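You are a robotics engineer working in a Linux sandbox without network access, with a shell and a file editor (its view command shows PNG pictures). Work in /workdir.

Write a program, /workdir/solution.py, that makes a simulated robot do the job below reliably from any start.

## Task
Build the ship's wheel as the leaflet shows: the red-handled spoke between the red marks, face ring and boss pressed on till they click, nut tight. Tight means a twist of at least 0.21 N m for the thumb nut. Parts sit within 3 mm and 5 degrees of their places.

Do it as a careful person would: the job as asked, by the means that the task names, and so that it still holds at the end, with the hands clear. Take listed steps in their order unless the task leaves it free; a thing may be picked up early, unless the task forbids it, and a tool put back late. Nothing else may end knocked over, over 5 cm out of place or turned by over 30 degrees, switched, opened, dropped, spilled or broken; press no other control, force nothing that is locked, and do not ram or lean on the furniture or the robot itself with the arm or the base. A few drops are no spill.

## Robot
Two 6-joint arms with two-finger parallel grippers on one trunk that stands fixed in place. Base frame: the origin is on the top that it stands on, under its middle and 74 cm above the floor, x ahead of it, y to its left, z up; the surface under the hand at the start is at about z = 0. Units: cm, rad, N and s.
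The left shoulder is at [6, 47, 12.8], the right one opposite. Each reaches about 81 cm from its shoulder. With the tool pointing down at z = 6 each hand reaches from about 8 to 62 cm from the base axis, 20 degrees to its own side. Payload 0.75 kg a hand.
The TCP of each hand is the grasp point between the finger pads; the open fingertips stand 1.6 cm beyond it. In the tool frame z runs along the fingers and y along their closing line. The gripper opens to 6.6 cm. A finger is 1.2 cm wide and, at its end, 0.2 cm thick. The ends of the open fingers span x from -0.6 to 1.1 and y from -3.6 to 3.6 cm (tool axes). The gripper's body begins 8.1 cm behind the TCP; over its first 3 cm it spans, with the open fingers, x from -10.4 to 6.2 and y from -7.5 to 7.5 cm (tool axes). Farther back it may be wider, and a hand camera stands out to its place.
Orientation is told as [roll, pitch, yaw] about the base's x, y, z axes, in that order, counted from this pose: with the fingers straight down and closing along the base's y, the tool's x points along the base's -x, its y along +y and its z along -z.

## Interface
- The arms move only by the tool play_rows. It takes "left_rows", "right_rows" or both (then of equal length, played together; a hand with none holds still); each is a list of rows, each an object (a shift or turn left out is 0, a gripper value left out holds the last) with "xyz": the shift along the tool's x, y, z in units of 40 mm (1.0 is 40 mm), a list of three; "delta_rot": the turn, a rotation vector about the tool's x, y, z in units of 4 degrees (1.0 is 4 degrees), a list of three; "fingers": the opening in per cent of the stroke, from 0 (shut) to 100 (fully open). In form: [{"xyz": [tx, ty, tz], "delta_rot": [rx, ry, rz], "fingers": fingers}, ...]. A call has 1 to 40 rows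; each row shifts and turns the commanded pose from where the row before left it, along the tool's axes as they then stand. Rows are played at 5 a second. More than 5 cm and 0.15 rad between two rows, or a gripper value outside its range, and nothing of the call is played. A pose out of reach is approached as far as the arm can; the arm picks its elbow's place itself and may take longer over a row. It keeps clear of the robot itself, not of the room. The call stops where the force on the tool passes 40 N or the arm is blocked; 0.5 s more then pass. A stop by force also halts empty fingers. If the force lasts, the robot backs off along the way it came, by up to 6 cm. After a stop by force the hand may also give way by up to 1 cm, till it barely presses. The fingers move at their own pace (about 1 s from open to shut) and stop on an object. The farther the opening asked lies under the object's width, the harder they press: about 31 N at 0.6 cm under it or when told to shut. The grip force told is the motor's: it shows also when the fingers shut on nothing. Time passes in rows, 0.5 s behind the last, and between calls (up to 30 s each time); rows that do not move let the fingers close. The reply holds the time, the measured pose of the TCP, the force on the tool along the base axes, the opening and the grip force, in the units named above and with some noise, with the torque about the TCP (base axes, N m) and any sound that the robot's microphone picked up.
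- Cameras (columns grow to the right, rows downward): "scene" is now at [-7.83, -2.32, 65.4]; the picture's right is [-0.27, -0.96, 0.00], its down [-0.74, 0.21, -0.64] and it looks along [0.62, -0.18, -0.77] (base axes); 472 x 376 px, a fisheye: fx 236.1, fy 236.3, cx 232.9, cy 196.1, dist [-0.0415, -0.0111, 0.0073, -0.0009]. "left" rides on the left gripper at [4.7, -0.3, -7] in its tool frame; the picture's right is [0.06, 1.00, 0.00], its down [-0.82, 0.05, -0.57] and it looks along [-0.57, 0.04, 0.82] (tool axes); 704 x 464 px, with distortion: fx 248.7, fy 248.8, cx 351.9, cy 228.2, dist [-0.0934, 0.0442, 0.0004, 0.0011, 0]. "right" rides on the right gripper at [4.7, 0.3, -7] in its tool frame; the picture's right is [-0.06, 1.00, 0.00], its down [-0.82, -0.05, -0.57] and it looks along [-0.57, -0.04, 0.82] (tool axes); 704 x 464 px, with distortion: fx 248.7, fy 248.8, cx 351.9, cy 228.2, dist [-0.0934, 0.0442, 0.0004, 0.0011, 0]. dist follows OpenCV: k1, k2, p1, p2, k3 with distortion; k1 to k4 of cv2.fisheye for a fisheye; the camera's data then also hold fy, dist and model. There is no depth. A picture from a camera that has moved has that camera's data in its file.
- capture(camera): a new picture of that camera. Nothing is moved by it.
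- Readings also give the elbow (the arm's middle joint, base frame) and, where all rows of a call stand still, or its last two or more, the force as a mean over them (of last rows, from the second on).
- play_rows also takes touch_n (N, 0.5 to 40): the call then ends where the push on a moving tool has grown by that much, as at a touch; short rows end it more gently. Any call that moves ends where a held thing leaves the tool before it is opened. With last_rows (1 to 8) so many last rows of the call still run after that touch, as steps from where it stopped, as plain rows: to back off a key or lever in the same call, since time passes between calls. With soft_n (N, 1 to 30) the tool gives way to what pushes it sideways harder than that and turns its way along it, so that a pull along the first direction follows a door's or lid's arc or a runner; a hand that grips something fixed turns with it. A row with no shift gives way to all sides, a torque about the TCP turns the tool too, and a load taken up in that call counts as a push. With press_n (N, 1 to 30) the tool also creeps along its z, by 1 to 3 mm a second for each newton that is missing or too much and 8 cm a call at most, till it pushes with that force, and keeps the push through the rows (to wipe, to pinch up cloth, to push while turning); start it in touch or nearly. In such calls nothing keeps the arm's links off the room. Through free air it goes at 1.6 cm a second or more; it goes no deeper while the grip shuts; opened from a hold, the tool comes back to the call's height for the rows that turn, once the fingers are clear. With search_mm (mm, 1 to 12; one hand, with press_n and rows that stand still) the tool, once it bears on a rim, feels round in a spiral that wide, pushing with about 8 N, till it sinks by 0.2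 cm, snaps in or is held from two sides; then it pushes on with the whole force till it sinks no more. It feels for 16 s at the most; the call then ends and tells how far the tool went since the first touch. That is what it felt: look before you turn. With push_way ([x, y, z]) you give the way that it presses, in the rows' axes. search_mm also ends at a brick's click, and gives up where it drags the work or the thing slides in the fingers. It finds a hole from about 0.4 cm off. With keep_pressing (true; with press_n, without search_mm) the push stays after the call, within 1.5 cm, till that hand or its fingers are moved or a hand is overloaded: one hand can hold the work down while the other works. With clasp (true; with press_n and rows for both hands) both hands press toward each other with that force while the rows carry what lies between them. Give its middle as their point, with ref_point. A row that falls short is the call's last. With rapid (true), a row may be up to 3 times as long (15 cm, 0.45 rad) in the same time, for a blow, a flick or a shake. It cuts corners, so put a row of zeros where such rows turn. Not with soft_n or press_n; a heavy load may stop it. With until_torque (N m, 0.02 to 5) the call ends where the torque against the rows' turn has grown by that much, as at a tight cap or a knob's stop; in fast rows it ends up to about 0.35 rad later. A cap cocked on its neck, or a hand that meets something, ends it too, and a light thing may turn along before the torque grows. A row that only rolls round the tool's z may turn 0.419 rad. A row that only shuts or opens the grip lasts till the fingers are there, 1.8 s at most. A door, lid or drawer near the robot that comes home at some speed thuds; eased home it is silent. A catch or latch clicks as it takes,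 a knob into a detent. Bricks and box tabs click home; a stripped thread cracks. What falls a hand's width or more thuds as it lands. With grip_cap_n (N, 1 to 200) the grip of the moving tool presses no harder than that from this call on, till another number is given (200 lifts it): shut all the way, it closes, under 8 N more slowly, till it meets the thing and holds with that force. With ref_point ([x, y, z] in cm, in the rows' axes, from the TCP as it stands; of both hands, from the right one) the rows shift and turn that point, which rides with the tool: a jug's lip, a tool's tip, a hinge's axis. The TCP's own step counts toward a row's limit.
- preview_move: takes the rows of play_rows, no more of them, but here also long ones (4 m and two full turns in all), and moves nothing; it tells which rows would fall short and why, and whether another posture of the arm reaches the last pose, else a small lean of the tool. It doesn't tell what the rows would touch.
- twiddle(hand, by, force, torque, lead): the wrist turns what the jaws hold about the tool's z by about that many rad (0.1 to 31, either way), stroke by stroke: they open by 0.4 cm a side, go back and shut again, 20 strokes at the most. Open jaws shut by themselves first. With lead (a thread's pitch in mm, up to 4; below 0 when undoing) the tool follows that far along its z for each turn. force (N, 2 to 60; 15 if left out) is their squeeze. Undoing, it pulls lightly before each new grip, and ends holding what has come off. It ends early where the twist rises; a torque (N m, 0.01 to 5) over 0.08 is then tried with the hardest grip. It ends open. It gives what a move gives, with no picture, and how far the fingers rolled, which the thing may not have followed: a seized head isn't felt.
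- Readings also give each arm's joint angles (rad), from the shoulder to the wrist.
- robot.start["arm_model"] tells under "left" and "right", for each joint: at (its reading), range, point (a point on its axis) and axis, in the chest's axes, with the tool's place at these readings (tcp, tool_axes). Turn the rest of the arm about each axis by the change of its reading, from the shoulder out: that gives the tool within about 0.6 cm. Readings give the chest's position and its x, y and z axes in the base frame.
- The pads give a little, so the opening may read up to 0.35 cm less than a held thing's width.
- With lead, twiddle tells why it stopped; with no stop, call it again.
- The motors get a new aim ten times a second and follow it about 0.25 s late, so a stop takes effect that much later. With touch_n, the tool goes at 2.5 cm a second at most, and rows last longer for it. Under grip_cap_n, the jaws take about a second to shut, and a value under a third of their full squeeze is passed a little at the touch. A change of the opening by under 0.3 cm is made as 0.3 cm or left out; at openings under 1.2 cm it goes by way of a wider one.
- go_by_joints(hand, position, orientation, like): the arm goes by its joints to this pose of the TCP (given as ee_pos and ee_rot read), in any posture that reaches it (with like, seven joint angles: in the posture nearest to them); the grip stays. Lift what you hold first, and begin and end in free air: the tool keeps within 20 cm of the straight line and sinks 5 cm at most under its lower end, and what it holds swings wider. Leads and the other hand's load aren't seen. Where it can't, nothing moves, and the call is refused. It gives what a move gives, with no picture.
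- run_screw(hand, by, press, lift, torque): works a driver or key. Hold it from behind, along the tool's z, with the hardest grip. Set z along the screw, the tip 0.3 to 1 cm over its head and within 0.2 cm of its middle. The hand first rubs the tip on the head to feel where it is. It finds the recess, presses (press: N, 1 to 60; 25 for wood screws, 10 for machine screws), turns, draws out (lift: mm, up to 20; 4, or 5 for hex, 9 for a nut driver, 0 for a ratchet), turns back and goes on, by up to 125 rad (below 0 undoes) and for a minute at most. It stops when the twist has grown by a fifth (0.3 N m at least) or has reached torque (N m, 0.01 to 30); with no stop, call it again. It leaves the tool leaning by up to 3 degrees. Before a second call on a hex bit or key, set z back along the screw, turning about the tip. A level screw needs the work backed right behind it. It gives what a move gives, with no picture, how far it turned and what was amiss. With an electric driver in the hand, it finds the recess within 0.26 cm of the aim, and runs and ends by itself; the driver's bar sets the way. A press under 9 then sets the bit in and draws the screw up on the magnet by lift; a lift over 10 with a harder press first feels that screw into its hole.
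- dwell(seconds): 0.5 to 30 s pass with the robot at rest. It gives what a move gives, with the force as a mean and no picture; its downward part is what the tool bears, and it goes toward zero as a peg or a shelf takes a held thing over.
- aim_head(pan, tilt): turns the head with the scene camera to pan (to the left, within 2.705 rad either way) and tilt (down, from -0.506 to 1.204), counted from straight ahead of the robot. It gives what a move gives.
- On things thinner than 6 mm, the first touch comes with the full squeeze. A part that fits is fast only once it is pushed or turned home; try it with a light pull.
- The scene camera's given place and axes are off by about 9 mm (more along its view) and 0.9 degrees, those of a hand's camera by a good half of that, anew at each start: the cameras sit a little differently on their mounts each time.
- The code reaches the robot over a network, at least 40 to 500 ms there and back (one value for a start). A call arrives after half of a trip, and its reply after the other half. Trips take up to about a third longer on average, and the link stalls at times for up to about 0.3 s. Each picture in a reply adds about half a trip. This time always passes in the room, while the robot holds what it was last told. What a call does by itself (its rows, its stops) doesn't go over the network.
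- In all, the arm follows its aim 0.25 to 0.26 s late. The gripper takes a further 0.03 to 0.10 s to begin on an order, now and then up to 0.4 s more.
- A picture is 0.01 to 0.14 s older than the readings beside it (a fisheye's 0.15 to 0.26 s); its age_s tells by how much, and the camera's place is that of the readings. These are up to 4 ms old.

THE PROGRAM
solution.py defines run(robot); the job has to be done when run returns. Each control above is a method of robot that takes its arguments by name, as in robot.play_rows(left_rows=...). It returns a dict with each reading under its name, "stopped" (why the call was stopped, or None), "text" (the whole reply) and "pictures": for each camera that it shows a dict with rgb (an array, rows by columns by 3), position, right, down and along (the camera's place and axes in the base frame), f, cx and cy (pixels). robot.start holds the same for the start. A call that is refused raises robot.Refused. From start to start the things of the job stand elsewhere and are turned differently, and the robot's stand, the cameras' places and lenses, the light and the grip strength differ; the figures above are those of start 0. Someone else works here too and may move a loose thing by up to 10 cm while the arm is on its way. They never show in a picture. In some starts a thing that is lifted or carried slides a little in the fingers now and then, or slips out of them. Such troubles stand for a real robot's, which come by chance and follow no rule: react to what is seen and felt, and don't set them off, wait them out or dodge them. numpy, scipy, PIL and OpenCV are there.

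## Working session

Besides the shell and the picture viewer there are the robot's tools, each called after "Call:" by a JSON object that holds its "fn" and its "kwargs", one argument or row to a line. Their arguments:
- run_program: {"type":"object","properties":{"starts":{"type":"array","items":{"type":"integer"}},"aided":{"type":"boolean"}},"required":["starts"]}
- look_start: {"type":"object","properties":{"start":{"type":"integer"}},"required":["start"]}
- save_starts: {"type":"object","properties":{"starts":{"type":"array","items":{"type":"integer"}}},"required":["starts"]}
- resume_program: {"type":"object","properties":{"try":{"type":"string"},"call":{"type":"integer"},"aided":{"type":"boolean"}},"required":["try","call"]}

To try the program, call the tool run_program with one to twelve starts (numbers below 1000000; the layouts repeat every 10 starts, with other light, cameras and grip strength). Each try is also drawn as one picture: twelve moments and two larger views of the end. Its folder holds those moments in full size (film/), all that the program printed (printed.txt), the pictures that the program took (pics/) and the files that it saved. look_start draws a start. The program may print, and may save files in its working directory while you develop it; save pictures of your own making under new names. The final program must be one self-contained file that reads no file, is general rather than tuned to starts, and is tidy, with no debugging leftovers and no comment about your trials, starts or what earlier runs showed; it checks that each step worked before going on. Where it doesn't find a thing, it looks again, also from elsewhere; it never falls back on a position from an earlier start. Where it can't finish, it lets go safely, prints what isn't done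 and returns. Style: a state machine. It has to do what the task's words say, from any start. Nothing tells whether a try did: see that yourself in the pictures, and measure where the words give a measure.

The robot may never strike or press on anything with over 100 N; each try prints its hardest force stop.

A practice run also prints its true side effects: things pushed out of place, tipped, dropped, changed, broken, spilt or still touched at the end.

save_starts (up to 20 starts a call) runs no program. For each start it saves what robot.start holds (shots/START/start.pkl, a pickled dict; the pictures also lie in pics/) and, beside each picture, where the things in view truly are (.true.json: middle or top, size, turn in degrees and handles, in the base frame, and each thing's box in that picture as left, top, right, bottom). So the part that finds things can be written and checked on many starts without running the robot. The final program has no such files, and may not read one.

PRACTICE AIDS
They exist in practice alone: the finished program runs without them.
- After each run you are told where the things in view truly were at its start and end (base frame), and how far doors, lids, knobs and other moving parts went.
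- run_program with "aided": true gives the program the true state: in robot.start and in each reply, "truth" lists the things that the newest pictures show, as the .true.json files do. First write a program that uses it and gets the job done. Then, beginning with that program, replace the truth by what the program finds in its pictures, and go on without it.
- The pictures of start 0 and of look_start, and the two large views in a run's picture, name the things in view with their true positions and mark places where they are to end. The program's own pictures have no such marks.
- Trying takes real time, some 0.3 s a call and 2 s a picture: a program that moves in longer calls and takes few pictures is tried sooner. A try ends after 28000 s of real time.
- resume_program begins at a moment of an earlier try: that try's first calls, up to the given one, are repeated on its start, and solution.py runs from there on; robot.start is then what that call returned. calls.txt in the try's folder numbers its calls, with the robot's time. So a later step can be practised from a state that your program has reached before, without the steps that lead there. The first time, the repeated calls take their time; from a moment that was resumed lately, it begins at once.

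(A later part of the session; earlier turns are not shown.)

```bash
cd /workdir && cat src/d_parts.py && cat src/e_arm.py
```

```text
# ---------------------------------------------------------------- finding the parts

class Part:
    """A kind of thing: its shape, and the colours that it shows at given points (probes).

    It is looked for at the given heights, by the edges at the height of its face, on a grid of that cell.
    least is the share of its outline that has to be found.
    """
    DOUBT = (1, 1, 1, 0.05, 0.05, 0.001)
    SIDES = [pose()]
    LEANS = [pose(rotation=turn(0.25 * heading(k * PI / 3))) for k in range(6)]
    SWINGS = np.arange(-4, 5) * 0.1
    YAWS = (0,)

    def __init__(self, name, shape, probes, face, heights=(0.6, 4), cell=0.15, least=0.55):
        self.name, self.shape, self.probes = name, shape, probes
        self.face, self.heights, self.cell, self.least = face, heights, cell, least

    def looks_right(self, view, frame):
        """Whether the colours are right, as far as they are in sight."""
        seen = [(test, view.colours(carry(frame, points))) for points, test in self.probes]
        return all(len(colours) == 0 or test(colours).mean() > 0.45 for test, colours in seen)

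    def shows_colours(self, view, frame):
        return all(len(view.colours(carry(frame, points))) > len(points) / 3 for points, _ in self.probes)

    def confirms(self, view, fit):
        return fit.good(self.least) and -0.6 < fit.pose[2, 3] < 9 and self.looks_right(view, fit.pose)

    def fit(self, view, guesses, reach):
        return best_fit(view, self.shape, guesses, self.DOUBT, reach)

    def locate(self, view, guess, reach):
        """Fits the part about a guess whose distance and tilt are in doubt."""
        def about(frames):
            return self.fit(view, [shifted(frame, farther * unit(frame[:3, 3] - view.eye))
                                   for frame in frames for farther in (0, -0.5, 0.5, -1, 1)], reach)

        fit = max((about([guess @ side]) for side in self.SIDES), key=Fit.merit)
        for frames in ([levelled(fit.pose)], [levelled(guess) @ side @ lean for side in self.SIDES for lean in self.LEANS]):
            if frames and fit.good(0.25) and not fit.good(0.8):
                other = about(frames)
                fit = other if other.merit() > 1.07 * fit.merit() else fit
        return fit

    def in_fingers(self, view, tool, held, grasp, play):
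        """Fits the part in the fingers; where it doesn't look as before, it is searched for as if it had slid."""
        def pinched(frame):
            slip = carry(inv(frame) @ tool, UP) - carry(grasp, UP)
            return abs(slip[2]) < 0.65 and abs((inv(tool) @ frame - held)[1, 3]) < 0.3

        fit = fit_outline(view, self.shape, tool @ held, play)
        if fit.good(0.85):
            return fit
        slid = [tool @ pose((0, 0, 1 + drop), turn([0, angle, 0])) @ pose((0, 0, -1)) @ held
                for drop in (0, -0.4, 0.4) for angle in self.SWINGS]
        others = [self.fit(view, slid, 30)] + [fit_outline(view, self.shape, tool @ shifted(held, drop * UP), play)
                                               for drop in (-0.3, 0.3)]
        other = max((one for one in others if pinched(one.pose)), key=Fit.merit, default=fit)
        if DEBUG: DEBUG.log("  slid?", fit.quality, other.quality, DEBUG.mm(offset(fit.pose, other.pose)))  #DBG
        return other if other.good(max(0.6, fit.quality + 0.1), 0.7 * fit.count) else fit

    def sweep(self, view, middle, half, height, count):
        """The places on a level plane at which the picture looks most like this part."""
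        plane = pose((middle[0], middle[1], height + self.face))
        colours, seen, places = view.laid_onto(plane, half, self.cell)
        border = int(10 / self.cell) + 2
        size = len(seen)
        maps = np.pad(edge_maps(colours) * seen, ((0, 0), (border, border), (border, border)))
        shades = [np.pad(cv2.GaussianBlur((test(colours) * seen).astype(np.float32), (0, 0), 1), border)
                  for _, test in self.probes]
        outline = self.shape.outline(np.array([0.5, 0, 500]))
        outline = outline[np.abs(outline[:, 2] - self.face) < 0.35]
        outline = outline[::1 + len(outline) // 70]

        def mean_at(layers, points):
            cells = (points[:, :2] / self.cell).round().astype(int) + border
            return sum(layer[y:y + size, x:x + size] for layer, (x, y) in zip(layers, cells)) / len(cells)

        best, yaws = np.zeros((size, size), np.float32), np.zeros((size, size))
        for yaw in self.YAWS:
            turned = level((0, 0, 0), yaw)
            edges = moved(turned, outline)
            score = 2 * mean_at([maps[b] for b in direction_bins(np.cross(edges[:, 3:], UP))], edges)
            for shade, (points, _) in zip(shades, self.probes):
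                score += mean_at([shade] * len(points), carry(turned, points)) / len(shades)
            yaws[score > best], best = yaw, np.maximum(best, score)
        found = []
        for _ in range(count):
            cell = np.unravel_index(best.argmax(), best.shape)
            found.append(level(carry(plane, places[cell]) - self.face * UP, yaws[cell]))
            best[norm(places - places[cell], axis=-1) < 1.2] = 0
        return found

    def find_all(self, view, middle, half, wanted):
        """Fits of the parts of this kind that lie about the middle, in places that are wanted."""
        fits = []
        for height in self.heights:
            guesses = []
            for guess in self.sweep(view, middle, half, height, 40):
                if (len(guesses) < 4 and wanted(guess) and self.looks_right(view, guess)
                        and not any(self.overlap(guess, other) for other in guesses)):
                    guesses.append(guess)
            fits += [fit for fit in (self.locate(view, guess, 6) for guess in guesses)
                     if self.confirms(view, fit) and self.shows_colours(view, fit.pose) and wanted(fit.pose)]
            if any(fit.good(0.75) for fit in fits):
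                break
        return fits

    def overlap(self, one, other):
        return norm((one - other)[:2, 3]) < self.shape.radius


class Spoke(Part):
    DOUBT = (1, 1, 1, 0.001, 0.05, 0.1)
    SIDES = [pose(), level((5.2, 0, 0), PI)]
    LEANS = [nudge((0, 0, 0, 0, slope, 0)) for slope in (0.2, -0.2, 0.4, -0.4)]
    YAWS = np.arange(0, 2 * PI, 0.07)

    def __init__(self, name, handle_colour):
        shank, handle = (line_edge((start, 0, 0.2), (end, 0, 0.2), 9)[:, :3] + np.outer([-0.3, 0, 0.3] * 3, (0, 1, 0))
                         for start, end in ((-4, 4.6), (5, 9)))
        super().__init__(name, SPOKE_SHAPE, [(shank, is_spoke_wood), (handle, handle_colour)], 0, (2.3, 0.9, 4))

    def overlap(self, one, other):
        middle = carry(inv(one) @ other, (2.6, 0, 0))
        return abs(middle[0] - 2.6) < 8 and abs(middle[1]) < 0.9 and abs(one[:3, 0] @ other[:3, 0]) > 0.97


class Boss(Part):
    """A dome's outline doesn't show how it leans."""
    DOUBT = (1, 1, 1, 0.003, 0.003, 0.001)
    LEANS, SWINGS = [], [0]

    def in_fingers(self, view, tool, held, grasp, play):
        """The glossy foot shows a second edge; of two outlines that fit, the outer one is true."""
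        fit = super().in_fingers(view, tool, held, grasp, play)
        outer = fit_outline(view, self.shape, shifted(fit.pose, 0.4 * unit(view.eye - fit.pose[:3, 3])), self.DOUBT, (3, 2, 2))
        return outer if outer.good(max(0.8, fit.quality - 0.1)) else fit


class Ring(Part):
    """The ring's edges lie close together, so its eyelets are found first."""
    DOUBT = (1, 1, 1, 0.1, 0.1, 0.2)

    def locate(self, view, guess, reach):
        return self.fit(view, [guess], reach)

    def fit(self, view, guesses, reach):
        guess, cell = guesses[0], 0.06
        plane = guess @ pose(EYELETS[0][2] * UP)
        colours, seen, places = view.laid_onto(plane, 11, cell)
        radius = np.hypot(*np.mgrid[-12:13, -12:13]) * cell
        pattern = -1.5 * (radius < 0.27) + ((radius > 0.33) & (radius < 0.53)) - 0.3 * (radius > 0.61)
        match = np.pad(cv2.matchTemplate(np.log(colours[..., 1] + 20), pattern.astype(np.float32),
                                         cv2.TM_CCOEFF_NORMED), 12) * seen
        peaks = (match > 0.5) & (match == cv2.dilate(match, np.ones((15, 15))))
        peaks &= np.abs(norm(places, axis=-1) - WheelShape.PIN_CIRCLE) < 1.3
        spots, strengths = places[peaks], match[peaks] ** 3
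        if len(spots) < 2:
            return Fit(guess)
        angles = bearing(spots.T)
        agreement = (np.abs(wrap(angles - angles[:, None], PI / 2)) < 0.2) * strengths
        yaw = wrap(angles[agreement.sum(1).argmax()], PI / 2)
        guess = guess @ level((0, 0, 0), yaw)
        near = [(np.abs(wrap(angles - yaw - k * PI / 2)) < 0.2) * strengths for k in range(4)]
        eyelets = [eyelet for eyelet, weights in zip(EYELETS, near) if weights.any()]
        pixels = view.project(carry(plane, [spots[weights.argmax()] for weights in near if weights.any()]))
        if len(eyelets) < 2:
            return Fit(guess)
        change = least_squares(lambda six: np.r_[2 * (view.project(carry(guess @ nudge(six), eyelets)) - pixels).ravel(),
                                                 six / self.DOUBT], np.zeros(6), loss="soft_l1").x
        return fit_outline(view, self.shape, guess @ nudge(change), self.DOUBT, (2, 2, 2))


SPOKE = Spoke("spoke", is_spoke_wood)
RED_SPOKE = Spoke("red-handled spoke", is_red)
RING = Ring("face ring", RING_SHAPE, [(circle(8.5, 1.2), is_dark_wood)], 1.1, (1.2, 3.6), cell=0.25)
PLATE = Part("hub plate", PLATE_SHAPE, [(circle(1.6, 1, 12), is_brass)], 0.95)
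NUT = Part("thumb nut", NUT_SHAPE, [(circle(0.95, 1, 12), is_grey)], 1, cell=0.1)
BOSS = Boss("boss", BOSS_SHAPE, [(circle(0.7, 1.55, 12), is_red)], 0.9, cell=0.12, least=0.75)


class Wheel(Part):
    """The wheel back, with what has been put on it."""
    MARKS = np.array([(x, y, 3.25) for x in (7.8, 8.5, 9.1) for y in (-1.7, -1.1, 1.1, 1.7)]
                     + [(x, 0, 3.0) for x in (11, 12, 13)])

    def __init__(self, parts=()):
        super().__init__("wheel back", WheelShape(parts), [(circle(8.5, 3.25), is_dark_wood), (circle(5.2, 2.3), is_blue)],
                         3.25, cell=0.3)

    def follow(self, view, guess):
        """Fits the wheel near where it was."""
        spread = (1, 1, 1, 0.05, 0.05, 0.05)
        fit = fit_outline(view, self.shape, guess, spread)
        if fit.good(0.7):
            return fit
        guesses = [shifted(guess, height * UP) for height in (0, -0.25, 0.25, -0.5, 0.5, -0.75, 0.75)]
        return max(fit, best_fit(view, self.shape, guesses, spread, 20), key=lambda one: one.quality)

    def find(self, view, middle, yaw=None):
        """Fits the wheel wherever it lies about the middle; the red marks or the red handle tell its turn."""
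        middle = self.sweep(view, middle, 16, 0, 1)[0][:3, 3]
        guesses = [level(middle + height * UP, yaw) for yaw in np.arange(9) * PI / 36 for height in (-1.2, 0, 1.2)]
        fits = [fit_outline(view, self.shape, guess, (2, 2, 2, 0.1, 0.1, 0.1), (10, 8, 6, 4, 3, 2))
                for guess in search_outline(view, self.shape, guesses, 12, 4)]
        frame = max(fits, key=lambda one: one.quality, default=Fit(guesses[0])).pose
        turns = [frame @ level((0, 0, 0), k * PI / 4) for k in range(8)]
        red = [is_red(view.colours(carry(one, self.MARKS))).sum() for one in turns]
        if max(red) >= 2:
            return self.follow(view, turns[np.argmax(red)])
        if yaw is not None:
            return self.follow(view, min(turns, key=lambda one: abs(wrap(bearing(one[:, 0]) - yaw))))
        return Fit(frame)


# ---------------------------------------------------------------- the arms

STILL = [{}] * 3


class Chain:
    """The kinematics of one arm."""
    LIVE = [0, 1, 3, 4, 5, 6]

    def __init__(self, model, chest):
        self.at, self.limits = np.array(model["at"])[self.LIVE], np.array(model["range"])[self.LIVE]
        self.points = np.array(model["point"])[self.LIVE] + chest
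        self.axes = unit(np.array(model["axis"])[self.LIVE])
        self.twists = np.array([pose(np.cross(point, axis), crossing(axis)) - np.diag([0, 0, 0, 1])
                                for point, axis in zip(self.points, self.axes)])
        self.home = pose(model["tcp"] + chest, Rotation.from_matrix(np.array(model["tool_axes"]).T).as_matrix())

    def unfold(self, joints):
        """The tool's pose, and a point and the axis of each joint."""
        changes = (joints - self.at)[:, None, None]
        swings = np.eye(4) + np.sin(changes) * self.twists + (1 - np.cos(changes)) * self.twists @ self.twists
        links = np.array(list(accumulate(swings, np.matmul)))
        points, axes = (np.einsum("kij,kj->ki", links[:, :3, :3], vectors) for vectors in (self.points, self.axes))
        return links[-1] @ self.home, points + links[:, :3, 3], axes

    def forward(self, joints):
        return self.unfold(joints)[0]

    def jacobian(self, joints):
        tool, points, axes = self.unfold(joints)
        return np.c_[np.cross(axes, tool[:3, 3] - points), axes].T

    def inverse(self, goal, seed):
        """The joint angles next to seed that give a pose; None where it is out of reach."""
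        joints = np.array(seed, float)
        for _ in range(40):
            step = np.linalg.lstsq(self.jacobian(joints), difference(goal, self.forward(joints)), rcond=None)[0]
            joints += step * min(1, 0.4 / (np.abs(step).max() + 1e-9))
            if np.abs(step).max() < 1e-4:
                return joints
        return None


def finger_outline(opening):
    """The fingers' edges in the tool's frame, each running so that the finger lies on the side of its normal."""
    edges = []
    for side in (1, -1):
        y = opening / 2
        for start, end, count in (((0.811, y, 1.6), (-0.169, y, 1.6), 6), ((-0.169, y, 1.6), (-2.57, y + 0.666, -5), 24),
                                  ((1.433, y + 1.551, -1.5), (0.811, y + 0.197, 1.6), 20)):
            ends = np.array([start, end]) * [1, side, 1]
            edges.append(line_edge(*ends[::side], count))
    return np.vstack(edges)


def finger_points(opening):
    """Points all over the fingers' last 4 cm, in the tool's frame and with a little room around them."""
    back, across, outward, side = np.meshgrid(np.arange(5), (0, 0.5, 1), (0, 0.5, 1), (1, -1))
    x = -0.3 - 0.36 * back + across * (1.25 + 0.56 * back)
    y = side * (opening / 2 + outward * (0.35 + 0.44 * back))
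    return np.c_[x.ravel(), y.ravel(), 1.6 - back.ravel()]


class Arm:
    """One arm with its camera. Its goals and views are in true poses, as far as its calibration goes."""
    STROKE, WALL = 6.6, 60.0
    STIFFNESS = np.array([390.0, 280.0, 400.0, 120.0, 160.0, 40.0])
    SAG = np.array([0, 0.5, 0.22, 0.65, 0.33, 0]) / 1000
    FRICTION = np.array([3.3, 5.7, 3, 3.4, 3.8, 3.3]) / 1000
    LOAD_FRICTION = np.array([0, 0.33, 0.165, 0, 0, 0]) / 1000
    BODY = np.array([(-10.4, 0, -9), (6.2, 0, -8)] + [(x, y, -9) for x in (-3, 3) for y in (-7.5, 7.5)])
    HAND = np.vstack([BODY] + [[(x, y, -1), (1.3 * x, 1.3 * y, -6.5)] for x in (-3, 3) for y in (-6, 6)])

    def __init__(self, robot, side):
        self.robot, self.side = robot, side
        self.sign = 1 if side == "left" else -1
        self.chain = Chain(robot.start["arm_model"][side], np.array(robot.start["chest position"]))
        sin, cos = np.sin(0.6127), np.cos(0.6127)
        self.given_mount = (pose(rotation=turn_z(-0.0602 * self.sign))
                            @ pose((4.75, 0, -7.027), [[0, -cos, -sin], [1, 0, 0], [0, -sin, cos]]))
        self.mount = self.finger_mount = self.given_mount
        self.offsets, self.heard = np.zeros(6), ""
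        self.take(robot.start)
        self.upright = self.joints.copy()
        self.note_stop()

    @property
    def shoulder(self):
        return self.chain.points[1]

    @property
    def tool(self):
        return self.chain.forward(self.joints + self.offsets)

    def take(self, reply):
        self.reply = reply
        read = pose(reply[self.side + "_ee_pos"],
                    Rotation.from_euler("xyz", reply[self.side + "_ee_rot"]).as_matrix() @ DOWNWARD)
        angles = np.array(reply[self.side + "_joint angles"])[Chain.LIVE]
        solved = self.chain.inverse(read, angles)
        self.joints = angles if solved is None else solved
        self.opening = reply[self.side + "_opening"]
        self.heard += str(reply.get("heard") or "")

    # Seeing

    def look(self):
        reply = self.robot.capture(camera=self.side)
        self.heard += str(reply.get("heard") or "")
        view = View(reply["pictures"][self.side])
        view.joints, view.tool = self.joints, self.tool
        view.pose = view.tool @ self.mount
        for side in (1, -1):
            y = self.opening / 2
            corners = [(-2.57, y + 0.67, -5), (-0.17, y, 1.6), (0.81, y, 1.6), (0.81, y + 0.2, 1.6), (1.57, y + 1.86, -2.2),
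                       (1.57, y + 5, -2.2), (1.57, y + 9, -2.2), (-2.57, y + 9, -5), (-2.57, y + 4, -5)]
            view.hide(view.project(carry(view.tool, np.array(corners) * [1, side, 1])))
        if DEBUG: DEBUG.view(self, view)  #DBG
        return view

    def calibrate_mount(self, views, openings):
        """Finds where the camera sits on the hand from the fingers' outline; gives the share of it that was found."""
        def placed(view, opening, change):
            view.pose = pose(self.given_mount[:3, 3] + change[:3], turn(change[3:]) @ self.given_mount[:3, :3])
            return view.place_edges(np.eye(4), finger_outline(opening))

        def contrast(change):
            pixels, normals = placed(views[0], openings[0], change)
            return (views[0].sample(pixels - 3 * normals, shade) - views[0].sample(pixels + 3 * normals, shade)).mean()

        def misses(change):
            return np.concatenate([((placed(view, opening, change)[0] - targets) * normals).sum(1) * weights
                                   for view, opening, targets, normals, weights in matches])

        shade = cv2.GaussianBlur(np.clip(views[0].image.max(2), 50, 120), (0, 0), 2)
        steps = np.arange(-1.5, 1.51, 0.15)
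        change = max((np.array([x, y, z, 0, 0, 0]) for x in steps for y in steps[3:-3] for z in steps[::2]), key=contrast)
        for reach in (6, 4, 3, 2):
            matches = []
            for view, opening in zip(views, openings):
                pixels, normals = placed(view, opening, change)
                targets, strength = view.find_edges(pixels, normals, reach, darker_ahead=True)
                matches.append((view, opening, targets, normals, np.sqrt(np.minimum(strength / 0.15, 1))))
            change = least_squares(lambda six: np.r_[misses(six), 0.3 * six / [0.5, 0.5, 0.5, 0.006, 0.006, 0.006]],
                                   change, loss="cauchy", f_scale=0.3 * reach).x
        share = np.mean(np.abs(misses(change)) < 0.7)
        self.mount = self.finger_mount = views[0].pose
        return share

    def calibrate_joints(self, sightings):
        """Fits the joints' offsets to sightings (joint angles, pose in the camera) of the wheel, if these agree."""
        top = pose(WheelShape.TOP * UP)

        def misses(values):
            wheel = level((values[12], values[13], 0), values[14]) @ top
            mount = self.finger_mount @ nudge(values[6:12])
            return np.array([difference(self.chain.forward(joints + values[:6]) @ mount @ seen @ top, wheel)
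                             for joints, seen in sightings])

        first = self.chain.forward(sightings[0][0] + self.offsets) @ self.mount @ sightings[0][1]
        doubt = [0.015, 0.015, 0.015, 0.05, 0.05, 0.05, 0.05, 0.05, 0.1, 0.003, 0.003, 0.003]
        values = least_squares(lambda values: np.r_[(misses(values) / np.repeat([0.07, 0.004], 3)).ravel(),
                                                    values[:12] / doubt],
                               np.r_[self.offsets, np.zeros(6), first[:2, 3], bearing(first[:, 0])], loss="soft_l1").x
        agree = (np.abs(misses(values)[:, :3]) < [0.4, 0.4, 0.9]).all() and np.abs(values[:3]).max() < 0.05
        if DEBUG: DEBUG.log("calibration", self.side, np.degrees(values[:6]), values[6:], misses(values).std(0))  #DBG
        if agree:
            self.offsets, self.mount = values[:6], self.finger_mount @ nudge(values[6:12])
        return agree

    # Reach

    def solve(self, goal, margin=0.0):
        """The joint readings for a true pose of the tool, that far from the joints' limits and from a stretched arm."""
        joints = self.chain.inverse(goal, self.upright)
        if joints is None:
            return None
        joints = wrap(joints - self.offsets)
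        room = np.r_[joints - self.chain.limits[:, 0], self.chain.limits[:, 1] - joints, joints[2] - 0.45, joints[4] - 0.05]
        return joints if room.min() > margin else None

    def crowding(self, joints):
        """By how much hand or elbow come nearer than they should to the arm's base, the trunk or the wall on the left."""
        tool, points, axes = self.chain.unfold(joints + self.offsets)
        hand, elbow_tip = carry(tool, self.HAND), points[2] - 0.2 * np.cross(axes[1], points[2] - self.shoulder)
        from_base = np.maximum(np.abs(hand - self.shoulder)[:, :2].max(1) - 9.3, hand[:, 2] - 10.5).min()
        from_wall = self.WALL - max(hand[:, 1].max(), elbow_tip[1] + 6 * abs(axes[1, 1]))
        return max(0, 1.5 - from_base, 9.5 - norm(hand[:, :2], axis=1).min(), 5 - 2 * from_wall)

    def reach(self, goal):
        """The joint readings for a pose that the arm can work in, with the hand's body clear of the table; or None."""
        joints = self.solve(goal, 0.09)
        clear = joints is not None and self.crowding(joints) < 2.5 and carry(goal, self.BODY)[:, 2].min() > 6.5
        return joints if clear else None

    def over(self, frame, height):
        """The pose at that height over a frame, or as high over it as the arm reaches."""
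        higher = (lifted(frame, reached) for reached in np.arange(height, frame[2, 3], -1.5))
        return next((one for one in higher if self.solve(one, 0.05) is not None), frame)

    def path_to(self, goals, step):
        """Joint readings along straight lines through the goals."""
        path = [self.joints]
        for goal in goals:
            first, last = path[-1], self.solve(goal)
            if last is None:
                raise Trouble(f"the {self.side} hand can't reach {goal[:3, 3].round()}")
            start = self.chain.forward(first + self.offsets)[:3, 3]
            count = int(max(norm(goal[:3, 3] - start) / step, np.abs(last - first).max() / 0.13)) + 1
            for share in np.arange(1, count + 1) / count:
                between = first + share * (last - first) + self.offsets
                frame = pose(start + share * (goal[:3, 3] - start), self.chain.forward(between)[:3, :3])
                solved = self.chain.inverse(frame, between)
                path.append((between if solved is None else solved) - self.offsets)
        return path

    # The motors' aim

    def led(self, joints, ways=0):
        """The aim that holds the joints at these angles against their load, or brings them there those ways."""
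        _, points, axes = self.chain.unfold(joints)
        levers = (np.cross(UP, points[5] - points) * axes).sum(1)
        return joints - self.SAG * levers + ways * (self.FRICTION + self.LOAD_FRICTION * np.abs(levers))

    def note_stop(self):
        """After a stop, the aim is only roughly known."""
        self.aim = self.chain.forward(self.led(self.joints))

    def rows_to(self, aims, least=1):
        """Rows that lead the aim through the given joint angles, at least so many for each."""
        rows = []
        for aim in map(self.chain.forward, aims):
            step = inv(self.aim) @ aim
            spin = turn_vector(step[:3, :3])
            count = max(least, int(max(norm(step[:3, 3]) / 4.8, norm(spin) / 0.145)) + 1)
            rows += [{"xyz": (turn(-spin * i / count) @ step[:3, 3] / count / 4).tolist(),
                      "delta_rot": (np.degrees(spin) / count / 4).tolist()} for i in range(count)]
            self.aim = aim
        return rows

    def rows_to_push(self, force, count):
        """Rows that bring the tool's push on what it rests on to that many newtons, straight down."""
        give = self.chain.jacobian(self.joints)[:3].T @ (-force * UP) / 100 / self.STIFFNESS
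        return self.rows_to([self.led(self.joints, np.clip(give / 0.01, -1, 1)) + give], count)

    def rows_to_roll(self, angle, step):
        """Rows that only roll the wrist, by about that step each."""
        count = int(abs(angle) / step) + 1
        self.aim = self.aim @ pose(rotation=turn_z(angle))
        return [{"delta_rot": [0, 0, np.degrees(angle) / count / 4]}] * count

    def aim_at(self, angles):
        """Sets the aim to near joint angles. Going by the joints does that exactly, while rows let it drift."""
        aim = self.chain.forward(angles)
        try:
            self.take(self.robot.go_by_joints(
                hand=self.side, position=aim[:3, 3].tolist(), like=np.insert(angles, 2, 0).tolist(),
                orientation=Rotation.from_matrix(aim[:3, :3] @ DOWNWARD).as_euler("xyz").tolist()))
        except self.robot.Refused:
            play({self: self.rows_to([angles], 2)})
        self.aim = aim
        if self.reply["stopped"]:
            self.note_stop()
            raise Trouble(f"a move was stopped: {self.reply['stopped']}")

    # Moving

    def ease(self):
        """Stays where it is, and takes the push and the twist off what the tool touches."""
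        self.aim_at(self.led(self.joints))

    def move(self, goal, step=3.0):
        """Goes to a near pose in exact, straight steps, once the motors have taken up the joints' friction.

        On the way down it ends where something holds the tool back.
        """
        path = self.path_to([goal], step)
        for joints, ahead in zip(path, path[1:2] + path[1:]):
            change = ahead - self.joints
            self.aim_at(self.led(joints, np.sign(change) * (np.abs(change) > 0.001)))
            if DEBUG: DEBUG.step(self, joints, change)  #DBG
            if (self.chain.forward(self.joints) - self.chain.forward(joints))[2, 3] > 0.5:
                break

    def settle(self, goal, tolerance):
        """Goes to a near pose and corrects what is left, going by the readings."""
        for _ in range(3):
            if norm(difference(goal, self.tool)[:3]) > tolerance:
                self.move(goal)

    def rise(self, height):
        if self.tool[2, 3] < height - 1:
            self.move(self.over(self.tool, height))

    def travel(self, goal, height=11.0):
        """Goes to a pose at the given height; where the direct way is crowded, also by way of the open table."""
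        self.rise(height)
        self.ease()
        over = self.over(goal, height)
        detour = [shifted(end, np.r_[(33, 36 * self.sign) - end[:2, 3], 0]) for end in (self.tool, over)]
        path = self.path_to([over], 3)
        around = self.path_to([frame for frame in detour if self.solve(frame) is not None] + [over], 3)
        if max(map(self.crowding, around)) + 0.5 < max(map(self.crowding, path)):
            path = around
        if DEBUG: DEBUG.path(self, path)  #DBG
        play({self: self.rows_to([self.led(joints) for joints in path[1:]])})
        self.move(goal)

    def set_opening(self, opening):
        play({self: [{"fingers": 100 * opening / self.STROKE}] * 2})

    def push(self, force):
        play({self: self.rows_to_push(force, 4) + STILL})


def play(rows, **options):
    """Plays rows, given by arm. Tells whether the torque that was asked for ended them; any other stop is trouble."""
    for first in range(0, max(map(len, rows.values())), 40):
        reply = next(iter(rows)).robot.play_rows(
            **{arm.side + "_rows": rows[arm][first:first + 40] for arm in rows}, **options)
        stopped = reply["stopped"] or next((key for key in reply if "out of reach" in key), None)
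        for arm in rows:
            arm.take(reply)
            if stopped:
                arm.note_stop()
        if stopped and "until_torque" in options and "torque" in stopped:
            return True
        if stopped:
            raise Trouble(f"a move was stopped: {stopped}")
    return False
```

```bash
cd /workdir && cat src/a_geometry.py src/b_view.py; cat dev/lib.py
```

```text
"""Builds the ship's wheel: spokes, face ring, hub plate, thumb nut and boss.

The parts are found by fitting models of their edges to the pictures. The same fits calibrate each
arm and its camera. A state machine takes the leaflet's steps in order and checks each of them.
Lengths are in cm, angles in rad; a pose is a 4 x 4 matrix, in the base frame unless named otherwise.
"""
from copy import copy
from dataclasses import dataclass
from functools import cached_property
from itertools import accumulate, product

import cv2
import numpy as np
from numpy.linalg import inv, norm
from scipy.optimize import least_squares
from scipy.spatial.transform import Rotation

PI = np.pi
UP = np.array([0.0, 0.0, 1.0])
DOWNWARD = np.diag([-1.0, 1.0, -1.0])


class Trouble(Exception):
    """A step did not go as planned."""


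class PartLost(Trouble):
    """The part to be taken is not where it was thought to be."""


class WheelLost(Trouble):
    """The wheel is not where it was."""


# ---------------------------------------------------------------- geometry

def pose(position=(0, 0, 0), rotation=np.eye(3)):
    result = np.eye(4)
    result[:3, :3], result[:3, 3] = rotation, position
    return result


def crossing(vector):
    """The matrix that takes the cross product with a vector."""
    x, y, z = vector
    return np.array([[0, -z, y], [z, 0, -x], [-y, x, 0]])


def turn(vector):
    angle = norm(vector) + 1e-12
    cross = crossing(vector) / angle
    return np.eye(3) + np.sin(angle) * cross + (1 - np.cos(angle)) * cross @ cross


def turn_z(angle):
    return turn([0, 0, angle])


def turn_vector(rotation):
    return Rotation.from_matrix(rotation).as_rotvec()


def nudge(six):
    return pose(six[:3], turn(six[3:6]))


def shifted(frame, shift):
    return pose(shift) @ frame


def lifted(frame, height):
    return shifted(frame, max(0, height - frame[2, 3]) * UP)


def difference(goal, now):
    """Shift and turn, along the base axes, that lead from one pose to another."""
    return np.r_[goal[:3, 3] - now[:3, 3], turn_vector(goal[:3, :3] @ now[:3, :3].T)]


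def offset(place, frame):
    """Shift and turn of a frame from a place, along the place's axes."""
    away = inv(place) @ frame
    return np.r_[away[:3, 3], turn_vector(away[:3, :3])]


def carry(frame, points):
    return np.asarray(points) @ frame[:3, :3].T + frame[:3, 3]


def unit(vectors):
    return vectors / np.maximum(norm(vectors, axis=-1, keepdims=True), 1e-9)


def heading(angle):
    return np.array([np.cos(angle), np.sin(angle), 0.0])


def bearing(vector):
    return np.arctan2(vector[1], vector[0])


def wrap(angle, period=2 * PI):
    return (angle + period / 2) % period - period / 2


def turn_between(start, end):
    axis = np.cross(start, end)
    return turn(unit(axis) * np.arctan2(norm(axis), np.dot(start, end)))


def level(position, yaw=0.0):
    return pose(position, turn_z(yaw))


def levelled(frame):
    return level(frame[:3, 3], bearing(frame[:, 0]))


def tilt(frame):
    return np.arccos(np.clip(frame[2, 2], -1, 1))


def tool_axes(yaw, pitch=0.0):
    """Fingers down, the camera looking along yaw; a positive pitch makes it look more steeply down."""
    return turn_z(yaw) @ turn([0, pitch, 0]) @ DOWNWARD


def slopes(function, at, step=1e-4):
    value = function(at)
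    return value, np.array([(function(at + step * e) - value) / step for e in np.eye(len(at))]).T


# ---------------------------------------------------------------- colours

def tints(colours):
    """The logarithms of red over green and of green over blue."""
    logs = np.log(colours + 12)
    return logs[..., 0] - logs[..., 1], logs[..., 1] - logs[..., 2]


def is_glaring(colours):
    return colours[..., 0] > 240


def is_red(colours):
    red, yellow = tints(colours)
    return red - yellow > np.where(is_glaring(colours), 0.15, np.where(red > 0.5, 0.45, np.inf))


def is_dark_wood(colours):
    return tints(colours)[0] > 0.17


def is_spoke_wood(colours):
    """Redder than the pale wood of the rack or, in a glare, yellower."""
    red, yellow = tints(colours)
    return ((red > 0.33) | (is_glaring(colours) & (yellow > 0.34))) & ~is_red(colours)


def is_blue(colours):
    return tints(colours)[1] < -0.1


def is_brass(colours):
    return (tints(colours)[1] > 0.42) | is_glaring(colours)


def is_grey(colours):
    return np.hypot(*tints(colours)) < 0.25


def without_cast(image):
    """Takes the camera's colour cast out of a picture, going by what is nearly grey in it."""
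    colours = image[::4, ::4].reshape(-1, 3)
    grey = colours[is_grey(colours) & (colours.min(1) > 70) & (colours.max(1) < 240)]
    return image * np.median(grey[:, :1] / grey, axis=0) if len(grey) > 100 else image


# ---------------------------------------------------------------- pictures

class View:
    """A picture with its lens, its camera's pose and a mask of what is hidden in it."""

    def __init__(self, picture):
        self.image = without_cast(cv2.GaussianBlur(picture["rgb"].astype(np.float32), (0, 0), 0.7))
        self.size = np.array(self.image.shape[1::-1])
        self.focus = np.array([picture["f"], picture.get("fy", picture["f"])])
        self.centre = np.array([picture["cx"], picture["cy"]])
        self.dist = np.array(picture.get("dist", np.zeros(5)), float)
        self.fisheye = picture.get("model") == "fisheye"
        axes = np.array([picture["right"], picture["down"], picture["along"]]).T
        self.pose = pose(picture["position"], Rotation.from_matrix(axes).as_matrix())
        self.hidden = np.zeros(self.image.shape[:2], np.uint8)
        self.tool = None

    @property
    def eye(self):
        return self.pose[:3, 3]

    @cached_property
    def edges(self):
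        return edge_maps(self.image)

    def project(self, points):
        local = (points - self.eye) @ self.pose[:3, :3]
        flat = np.clip(local[..., :2] / np.maximum(local[..., 2:], 0.05), -8, 8)
        r2, k = (flat ** 2).sum(-1, keepdims=True), self.dist
        if self.fisheye:
            radius = np.sqrt(r2) + 1e-9
            angle = np.arctan(radius)
            bent = flat * angle * np.polyval([k[3], k[2], k[1], k[0], 1], angle ** 2) / radius
        else:
            x, y = flat[..., :1], flat[..., 1:]
            bent = flat * (1 + r2 * (k[0] + r2 * (k[1] + r2 * k[4])))
            bent += np.concatenate([2 * k[2] * x * y + k[3] * (r2 + 2 * x * x),
                                    2 * k[3] * x * y + k[2] * (r2 + 2 * y * y)], -1)
        return bent * self.focus + self.centre

    def ray(self, pixel):
        """The direction in which a pixel looks."""
        flat = ((np.asarray(pixel, float) - self.centre) / self.focus).reshape(1, 1, 2)
        if self.fisheye:
            flat = cv2.fisheye.undistortPoints(flat, np.eye(3), self.dist)
        else:
            flat = cv2.undistortPointsIter(flat, np.eye(3), self.dist, None, None, (3, 30, 1e-8))
        return self.pose[:3, :3] @ unit(np.r_[flat.ravel(), 1])

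    def sample(self, pixels, image=None):
        grid = np.clip(pixels, -9, 9999).reshape(len(pixels), -1, 2).astype(np.float32)
        values = cv2.remap(self.image if image is None else image, grid, None, cv2.INTER_LINEAR,
                           borderMode=cv2.BORDER_REPLICATE)
        return values.reshape(pixels.shape[:-1] + values.shape[2:])

    def shows(self, pixels):
        inside = np.all((pixels > 2) & (pixels < self.size - 3), -1)
        return inside & (self.sample(pixels, self.hidden) == 0)

    def colours(self, points):
        """The colours at those of the points that are in sight."""
        pixels = self.project(np.reshape(points, (-1, 3)))
        return self.sample(pixels)[self.shows(pixels)]

    def hide(self, pixels, margin=3):
        corners = np.clip(pixels, -5000, 5000).round().astype(np.int32)
        cv2.fillPoly(self.hidden, [corners], 255)
        cv2.polylines(self.hidden, [corners], True, 255, 2 * margin + 1)

    def without(self, shape, frame):
        """The view with a turned shape masked, so that its edges are not taken for those of another."""
        masked, count = copy(self), 48 if shape.radius > 5 else 16
        masked.hidden = self.hidden.copy()
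        circles = [self.project(carry(frame @ shape.lathe, circle(r, z, count))) for r, z in shape.section]
        for one, other in zip(circles[:-1], circles[1:]):
            for i in range(count):
                masked.hide(np.array([one[i - 1], one[i], other[i], other[i - 1]]), 2)
        return masked

    def laid_onto(self, frame, half, cell):
        """The picture laid onto the x-y plane of a frame: colours, what is in sight, and the cells' places there."""
        steps = np.arange(-half, half + cell / 2, cell)
        places = np.stack([*np.meshgrid(steps, steps), np.zeros((len(steps),) * 2)], -1)
        pixels = self.project(carry(frame, places))
        return self.sample(pixels), self.shows(pixels), places

    def place_edges(self, frame, outline):
        """Pixels and normals of an outline (rows of point and tangent) that stands at frame."""
        pixels = self.project(carry(frame, outline[:, :3]))
        along = unit(self.project(carry(frame, outline[:, :3] + 0.01 * outline[:, 3:])) - pixels)
        return pixels, along[:, ::-1] * [1, -1]

    def find_edges(self, pixels, normals, reach, darker_ahead=False):
        """The likeliest edge on each normal: its pixel and its contrast."""
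        steps = np.arange(-reach - 1.5, reach + 1.6, 0.5)
        line = pixels[:, None] + steps[:, None] * normals[:, None]
        beside = 1.2 * normals[:, None, ::-1] * [1, -1]
        colour = (self.sample(line - beside) + self.sample(line) + self.sample(line + beside)) / 3
        change = (colour[:, 3:-1] - colour[:, 1:-3] + colour[:, 4:] - colour[:, :-4]) / 3
        steps = steps[2:-2]
        strength = np.sqrt((change ** 2).mean(-1) + 3 * change.var(-1))
        if darker_ahead:
            strength *= change.sum(-1) < 0
        contrast = strength / (colour[:, 2:-2].mean(-1) + 30)
        peaks = (strength[:, 1:-1] >= strength[:, 2:]) & (strength[:, 1:-1] > strength[:, :-2])
        score = peaks * np.sqrt(contrast[:, 1:-1]) * np.exp(-0.75 * (steps[1:-1] / reach) ** 2)
        each, best = np.arange(len(pixels)), score.argmax(1) + 1
        before, top, after = (strength[each, best + i] for i in (-1, 0, 1))
        shift = steps[best] + 0.5 * np.clip(0.5 * (before - after) / np.minimum(before - 2 * top + after, -1e-6),
                                            -0.5, 0.5)
        return pixels + shift[:, None] * normals, contrast[each, best] * (score.max(1) > 0)


class Fit:
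    """A model's pose in a picture, the share of its outline found there, and the count of points in sight."""

    def __init__(self, frame, quality=0.0, count=0):
        self.pose, self.quality, self.count = frame, quality, count

    def good(self, quality=0.6, count=25):
        return self.quality >= quality and self.count >= count

    def merit(self):
        return self.quality * np.sqrt(self.count)


def edge_weights(contrast, misses, reach):
    return np.minimum(contrast / 0.08, 1) * (contrast > 0.015) / (1 + (misses / (0.3 * reach)) ** 2) ** 2


def fit_outline(view, model, guess, spread, reaches=(7, 5, 3, 2, 2)):
    """Moves a model onto the picture's edges. spread is the doubt of the guess, along its own axes."""
    frame, firmness = guess, 1 / np.asarray(spread, float) ** 2
    for reach in reaches:
        outline = model.outline(carry(inv(frame), view.eye))
        pixels, normals = view.place_edges(frame, outline)
        seen = view.shows(pixels)
        if seen.sum() < 8:
            return Fit(guess)
        points, normals = outline[seen, :3], normals[seen]
        targets, contrast = view.find_edges(pixels[seen], normals, reach)
        for _ in range(3):
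            misses, by_shift = slopes(
                lambda shift: ((view.project(carry(frame, points + shift)) - targets) * normals).sum(1), np.zeros(3))
            slope = np.c_[by_shift, np.cross(points, by_shift)]
            weights = edge_weights(contrast, misses, reach)
            frame = frame @ nudge(-np.linalg.solve(slope.T @ (slope * weights[:, None]) + np.diag(firmness),
                                                   slope.T @ (weights * misses) + firmness * offset(guess, frame)))
    found = (np.abs(misses) < 0.9) & (contrast > 0.02)
    if DEBUG: DEBUG.fit(view, frame, points, found, type(model).__name__)  #DBG
    return Fit(frame, found.mean(), len(found))


def edge_maps(image):
    """For each of eight directions, how clearly an edge with that normal passes each pixel (about 0 to 1)."""
    level = np.log(cv2.GaussianBlur(image, (0, 0), 0.8) + 25)
    gx, gy = cv2.Sobel(level, -1, 1, 0) / 8, cv2.Sobel(level, -1, 0, 1) / 8
    xx, xy, yy = (4 * (a * b).mean(2) - 3 * a.mean(2) * b.mean(2) for a, b in ((gx, gx), (gx, gy), (gy, gy)))
    across = [np.minimum(np.sqrt(np.abs(c * c * xx + 2 * c * s * xy + s * s * yy)) / 0.06, 1).astype(np.float32)
              for c, s, _ in map(heading, np.arange(8) * PI / 8)]
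    return np.array([cv2.GaussianBlur(across[i] - 0.7 * across[(i + 4) % 8], (0, 0), 1.3) for i in range(8)])


def direction_bins(normals):
    return np.round(bearing(normals.T) / PI * 8).astype(int) % 8


def search_outline(view, model, guesses, reach, keep=1):
    """Slides each guess across the picture by up to reach pixels; gives those that meet the most edges."""
    maps = np.pad(view.edges * (view.hidden == 0), ((0, 0), (reach, reach), (reach, reach)))
    results = []
    for guess in guesses:
        outline = model.outline(carry(inv(guess), view.eye))
        pixels, normals = view.place_edges(guess, outline[::1 + len(outline) // 250])
        seen = np.all((pixels > 0) & (pixels < view.size - 1), -1)
        if seen.sum() < 8:
            continue
        score = sum(maps[b, y:y + 2 * reach + 1:2, x:x + 2 * reach + 1:2]
                    for b, (x, y) in zip(direction_bins(normals[seen]), pixels[seen].round().astype(int)))
        row, column = np.unravel_index(score.argmax(), score.shape)
        middle = pixels[seen].mean(0)
        start, end = view.ray(middle), view.ray(middle + [2 * column - reach, 2 * row - reach])
        swung = pose(view.eye, turn_between(start, end)) @ pose(-view.eye) @ guess
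        results.append((score.max() / len(pixels), pose(swung[:3, 3], guess[:3, :3])))
    return [frame for _, frame in sorted(results, key=lambda result: -result[0])[:keep]]


def best_fit(view, model, guesses, spread, reach, keep=3):
    """Searches about the guesses, then fits the most promising of them."""
    fits = [fit_outline(view, model, frame, spread, (4, 3, 2, 2))
            for frame in search_outline(view, model, guesses, reach, keep)]
    return max(fits, key=Fit.merit, default=Fit(guesses[0]))
import glob, pickle, time
text=''.join(open(f).read() for f in sorted(glob.glob('/workdir/src/*.py')))
exec(compile(text,'src','exec'))
np.set_printoptions(precision=2, suppress=True, linewidth=200)
class _D:
    def fit(s, view, frame, points, found, name):
        if hasattr(view,'fits'): view.fits.append((name, frame, view.project(carry(frame, points)), found))
    def log(s,*a): print(*a)
DEBUG=_D()
def load(run,n):
    run=glob.glob(f'/workdir/runs/{run.replace("_","_start")}')[0]
    d=pickle.load(open(f'{run}/v/{n:03d}.pkl','rb')); d['rgb']=cv2.imread(f'{run}/v/{n:03d}.jpg')[...,::-1]
    v=View(d); v.pose=d['pose']; v.tool=d['tool']; v.hidden=cv2.imdecode(d['hidden'],0); v.fits=[]; v.truth=d['truth']; v.old=d['fits']; v.rgb=d['rgb']; v.opening=d['opening']; v.side=d['side']
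    return v
def draw(v, items, S=1, crop=None):
    im=cv2.resize(np.ascontiguousarray(v.rgb[...,::-1]),None,fx=S,fy=S,interpolation=cv2.INTER_CUBIC)
    for shape,frame in items:
        o=shape.outline(carry(inv(frame),v.eye))
        for p in v.project(carry(frame,o[:,:3])): cv2.circle(im,tuple((((p+.5)*S-.5)*16).astype(int)),10,(0,255,0),-1,cv2.LINE_AA,4)
    if crop is not None:
        x,y,h=(np.array(crop)*S).astype(int); im=np.pad(im,((h,h),(h,h),(0,0)))[y:y+2*h,x:x+2*h]
    return im
def tile(ims,c):
    H=max(i.shape[0] for i in ims); W=max(i.shape[1] for i in ims); M=np.zeros(((len(ims)+c-1)//c*H,c*W,3),np.uint8)
    for k,i in enumerate(ims): M[k//c*H:k//c*H+i.shape[0],k%c*W:k%c*W+i.shape[1]]=i
    cv2.imwrite('/workdir/tmp/m.png',M)
def true_spokes(v):
    return [(t['name'],level(np.array(t['centre'])-2.55*heading(np.radians(t['yaw']+90)),np.radians(t['yaw']+90))) for t in v.truth if 'spoke' in t['name']]
import re
def logged(run,what,part=''):
    out=[]; state=''
    for l in open(glob.glob('/workdir/runs/'+run.replace('_','_start'))[0]+'/log.txt'):
        m=re.match(r'\[\d+ \d+ v(\d+)\] (.*)',l)
        if not m: continue
        if m[2].startswith('== '): state=m[2]
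        if m[2].startswith(what) and part in state: out.append(int(m[1]))
    return sorted(set(out))
class Plot:
    C=dict(r=(0,0,255),m=(255,0,255),b=(255,0,0),g=(0,160,0),k=(0,0,0),c=(200,200,0),y=(0,170,255))
    def __init__(s,title,xr,yr,step=.1,W=440):
        s.im=np.full((W,W,3),255,np.uint8); s.xr,s.yr,s.W=xr,yr,W
        for x in np.arange(np.ceil(xr[0]/step)*step,xr[1],step): cv2.line(s.im,s.p(x,yr[0]),s.p(x,yr[1]),(220,220,220)); cv2.putText(s.im,'%.1f'%x,(s.p(x,0)[0]-8,W-3),0,.33,0)
        for y in np.arange(np.ceil(yr[0]/step)*step,yr[1],step): cv2.line(s.im,s.p(xr[0],y),s.p(xr[1],y),(220,220,220)); cv2.putText(s.im,'%.1f'%y,(0,s.p(0,y)[1]),0,.33,0)
        cv2.putText(s.im,title,(40,14),0,.5,0)
    def p(s,x,y): return int((x-s.xr[0])/(s.xr[1]-s.xr[0])*s.W), int(s.W-(y-s.yr[0])/(s.yr[1]-s.yr[0])*s.W)
    def plot(s,x,y,mk='o',color='k',ms=3):
        if np.isfinite(x+y): cv2.circle(s.im,s.p(x,y),2,s.C[color],-1) if mk=='o' else cv2.drawMarker(s.im,s.p(x,y),s.C[color],{'s':3,'^':5,'x':1}[mk],6)
```

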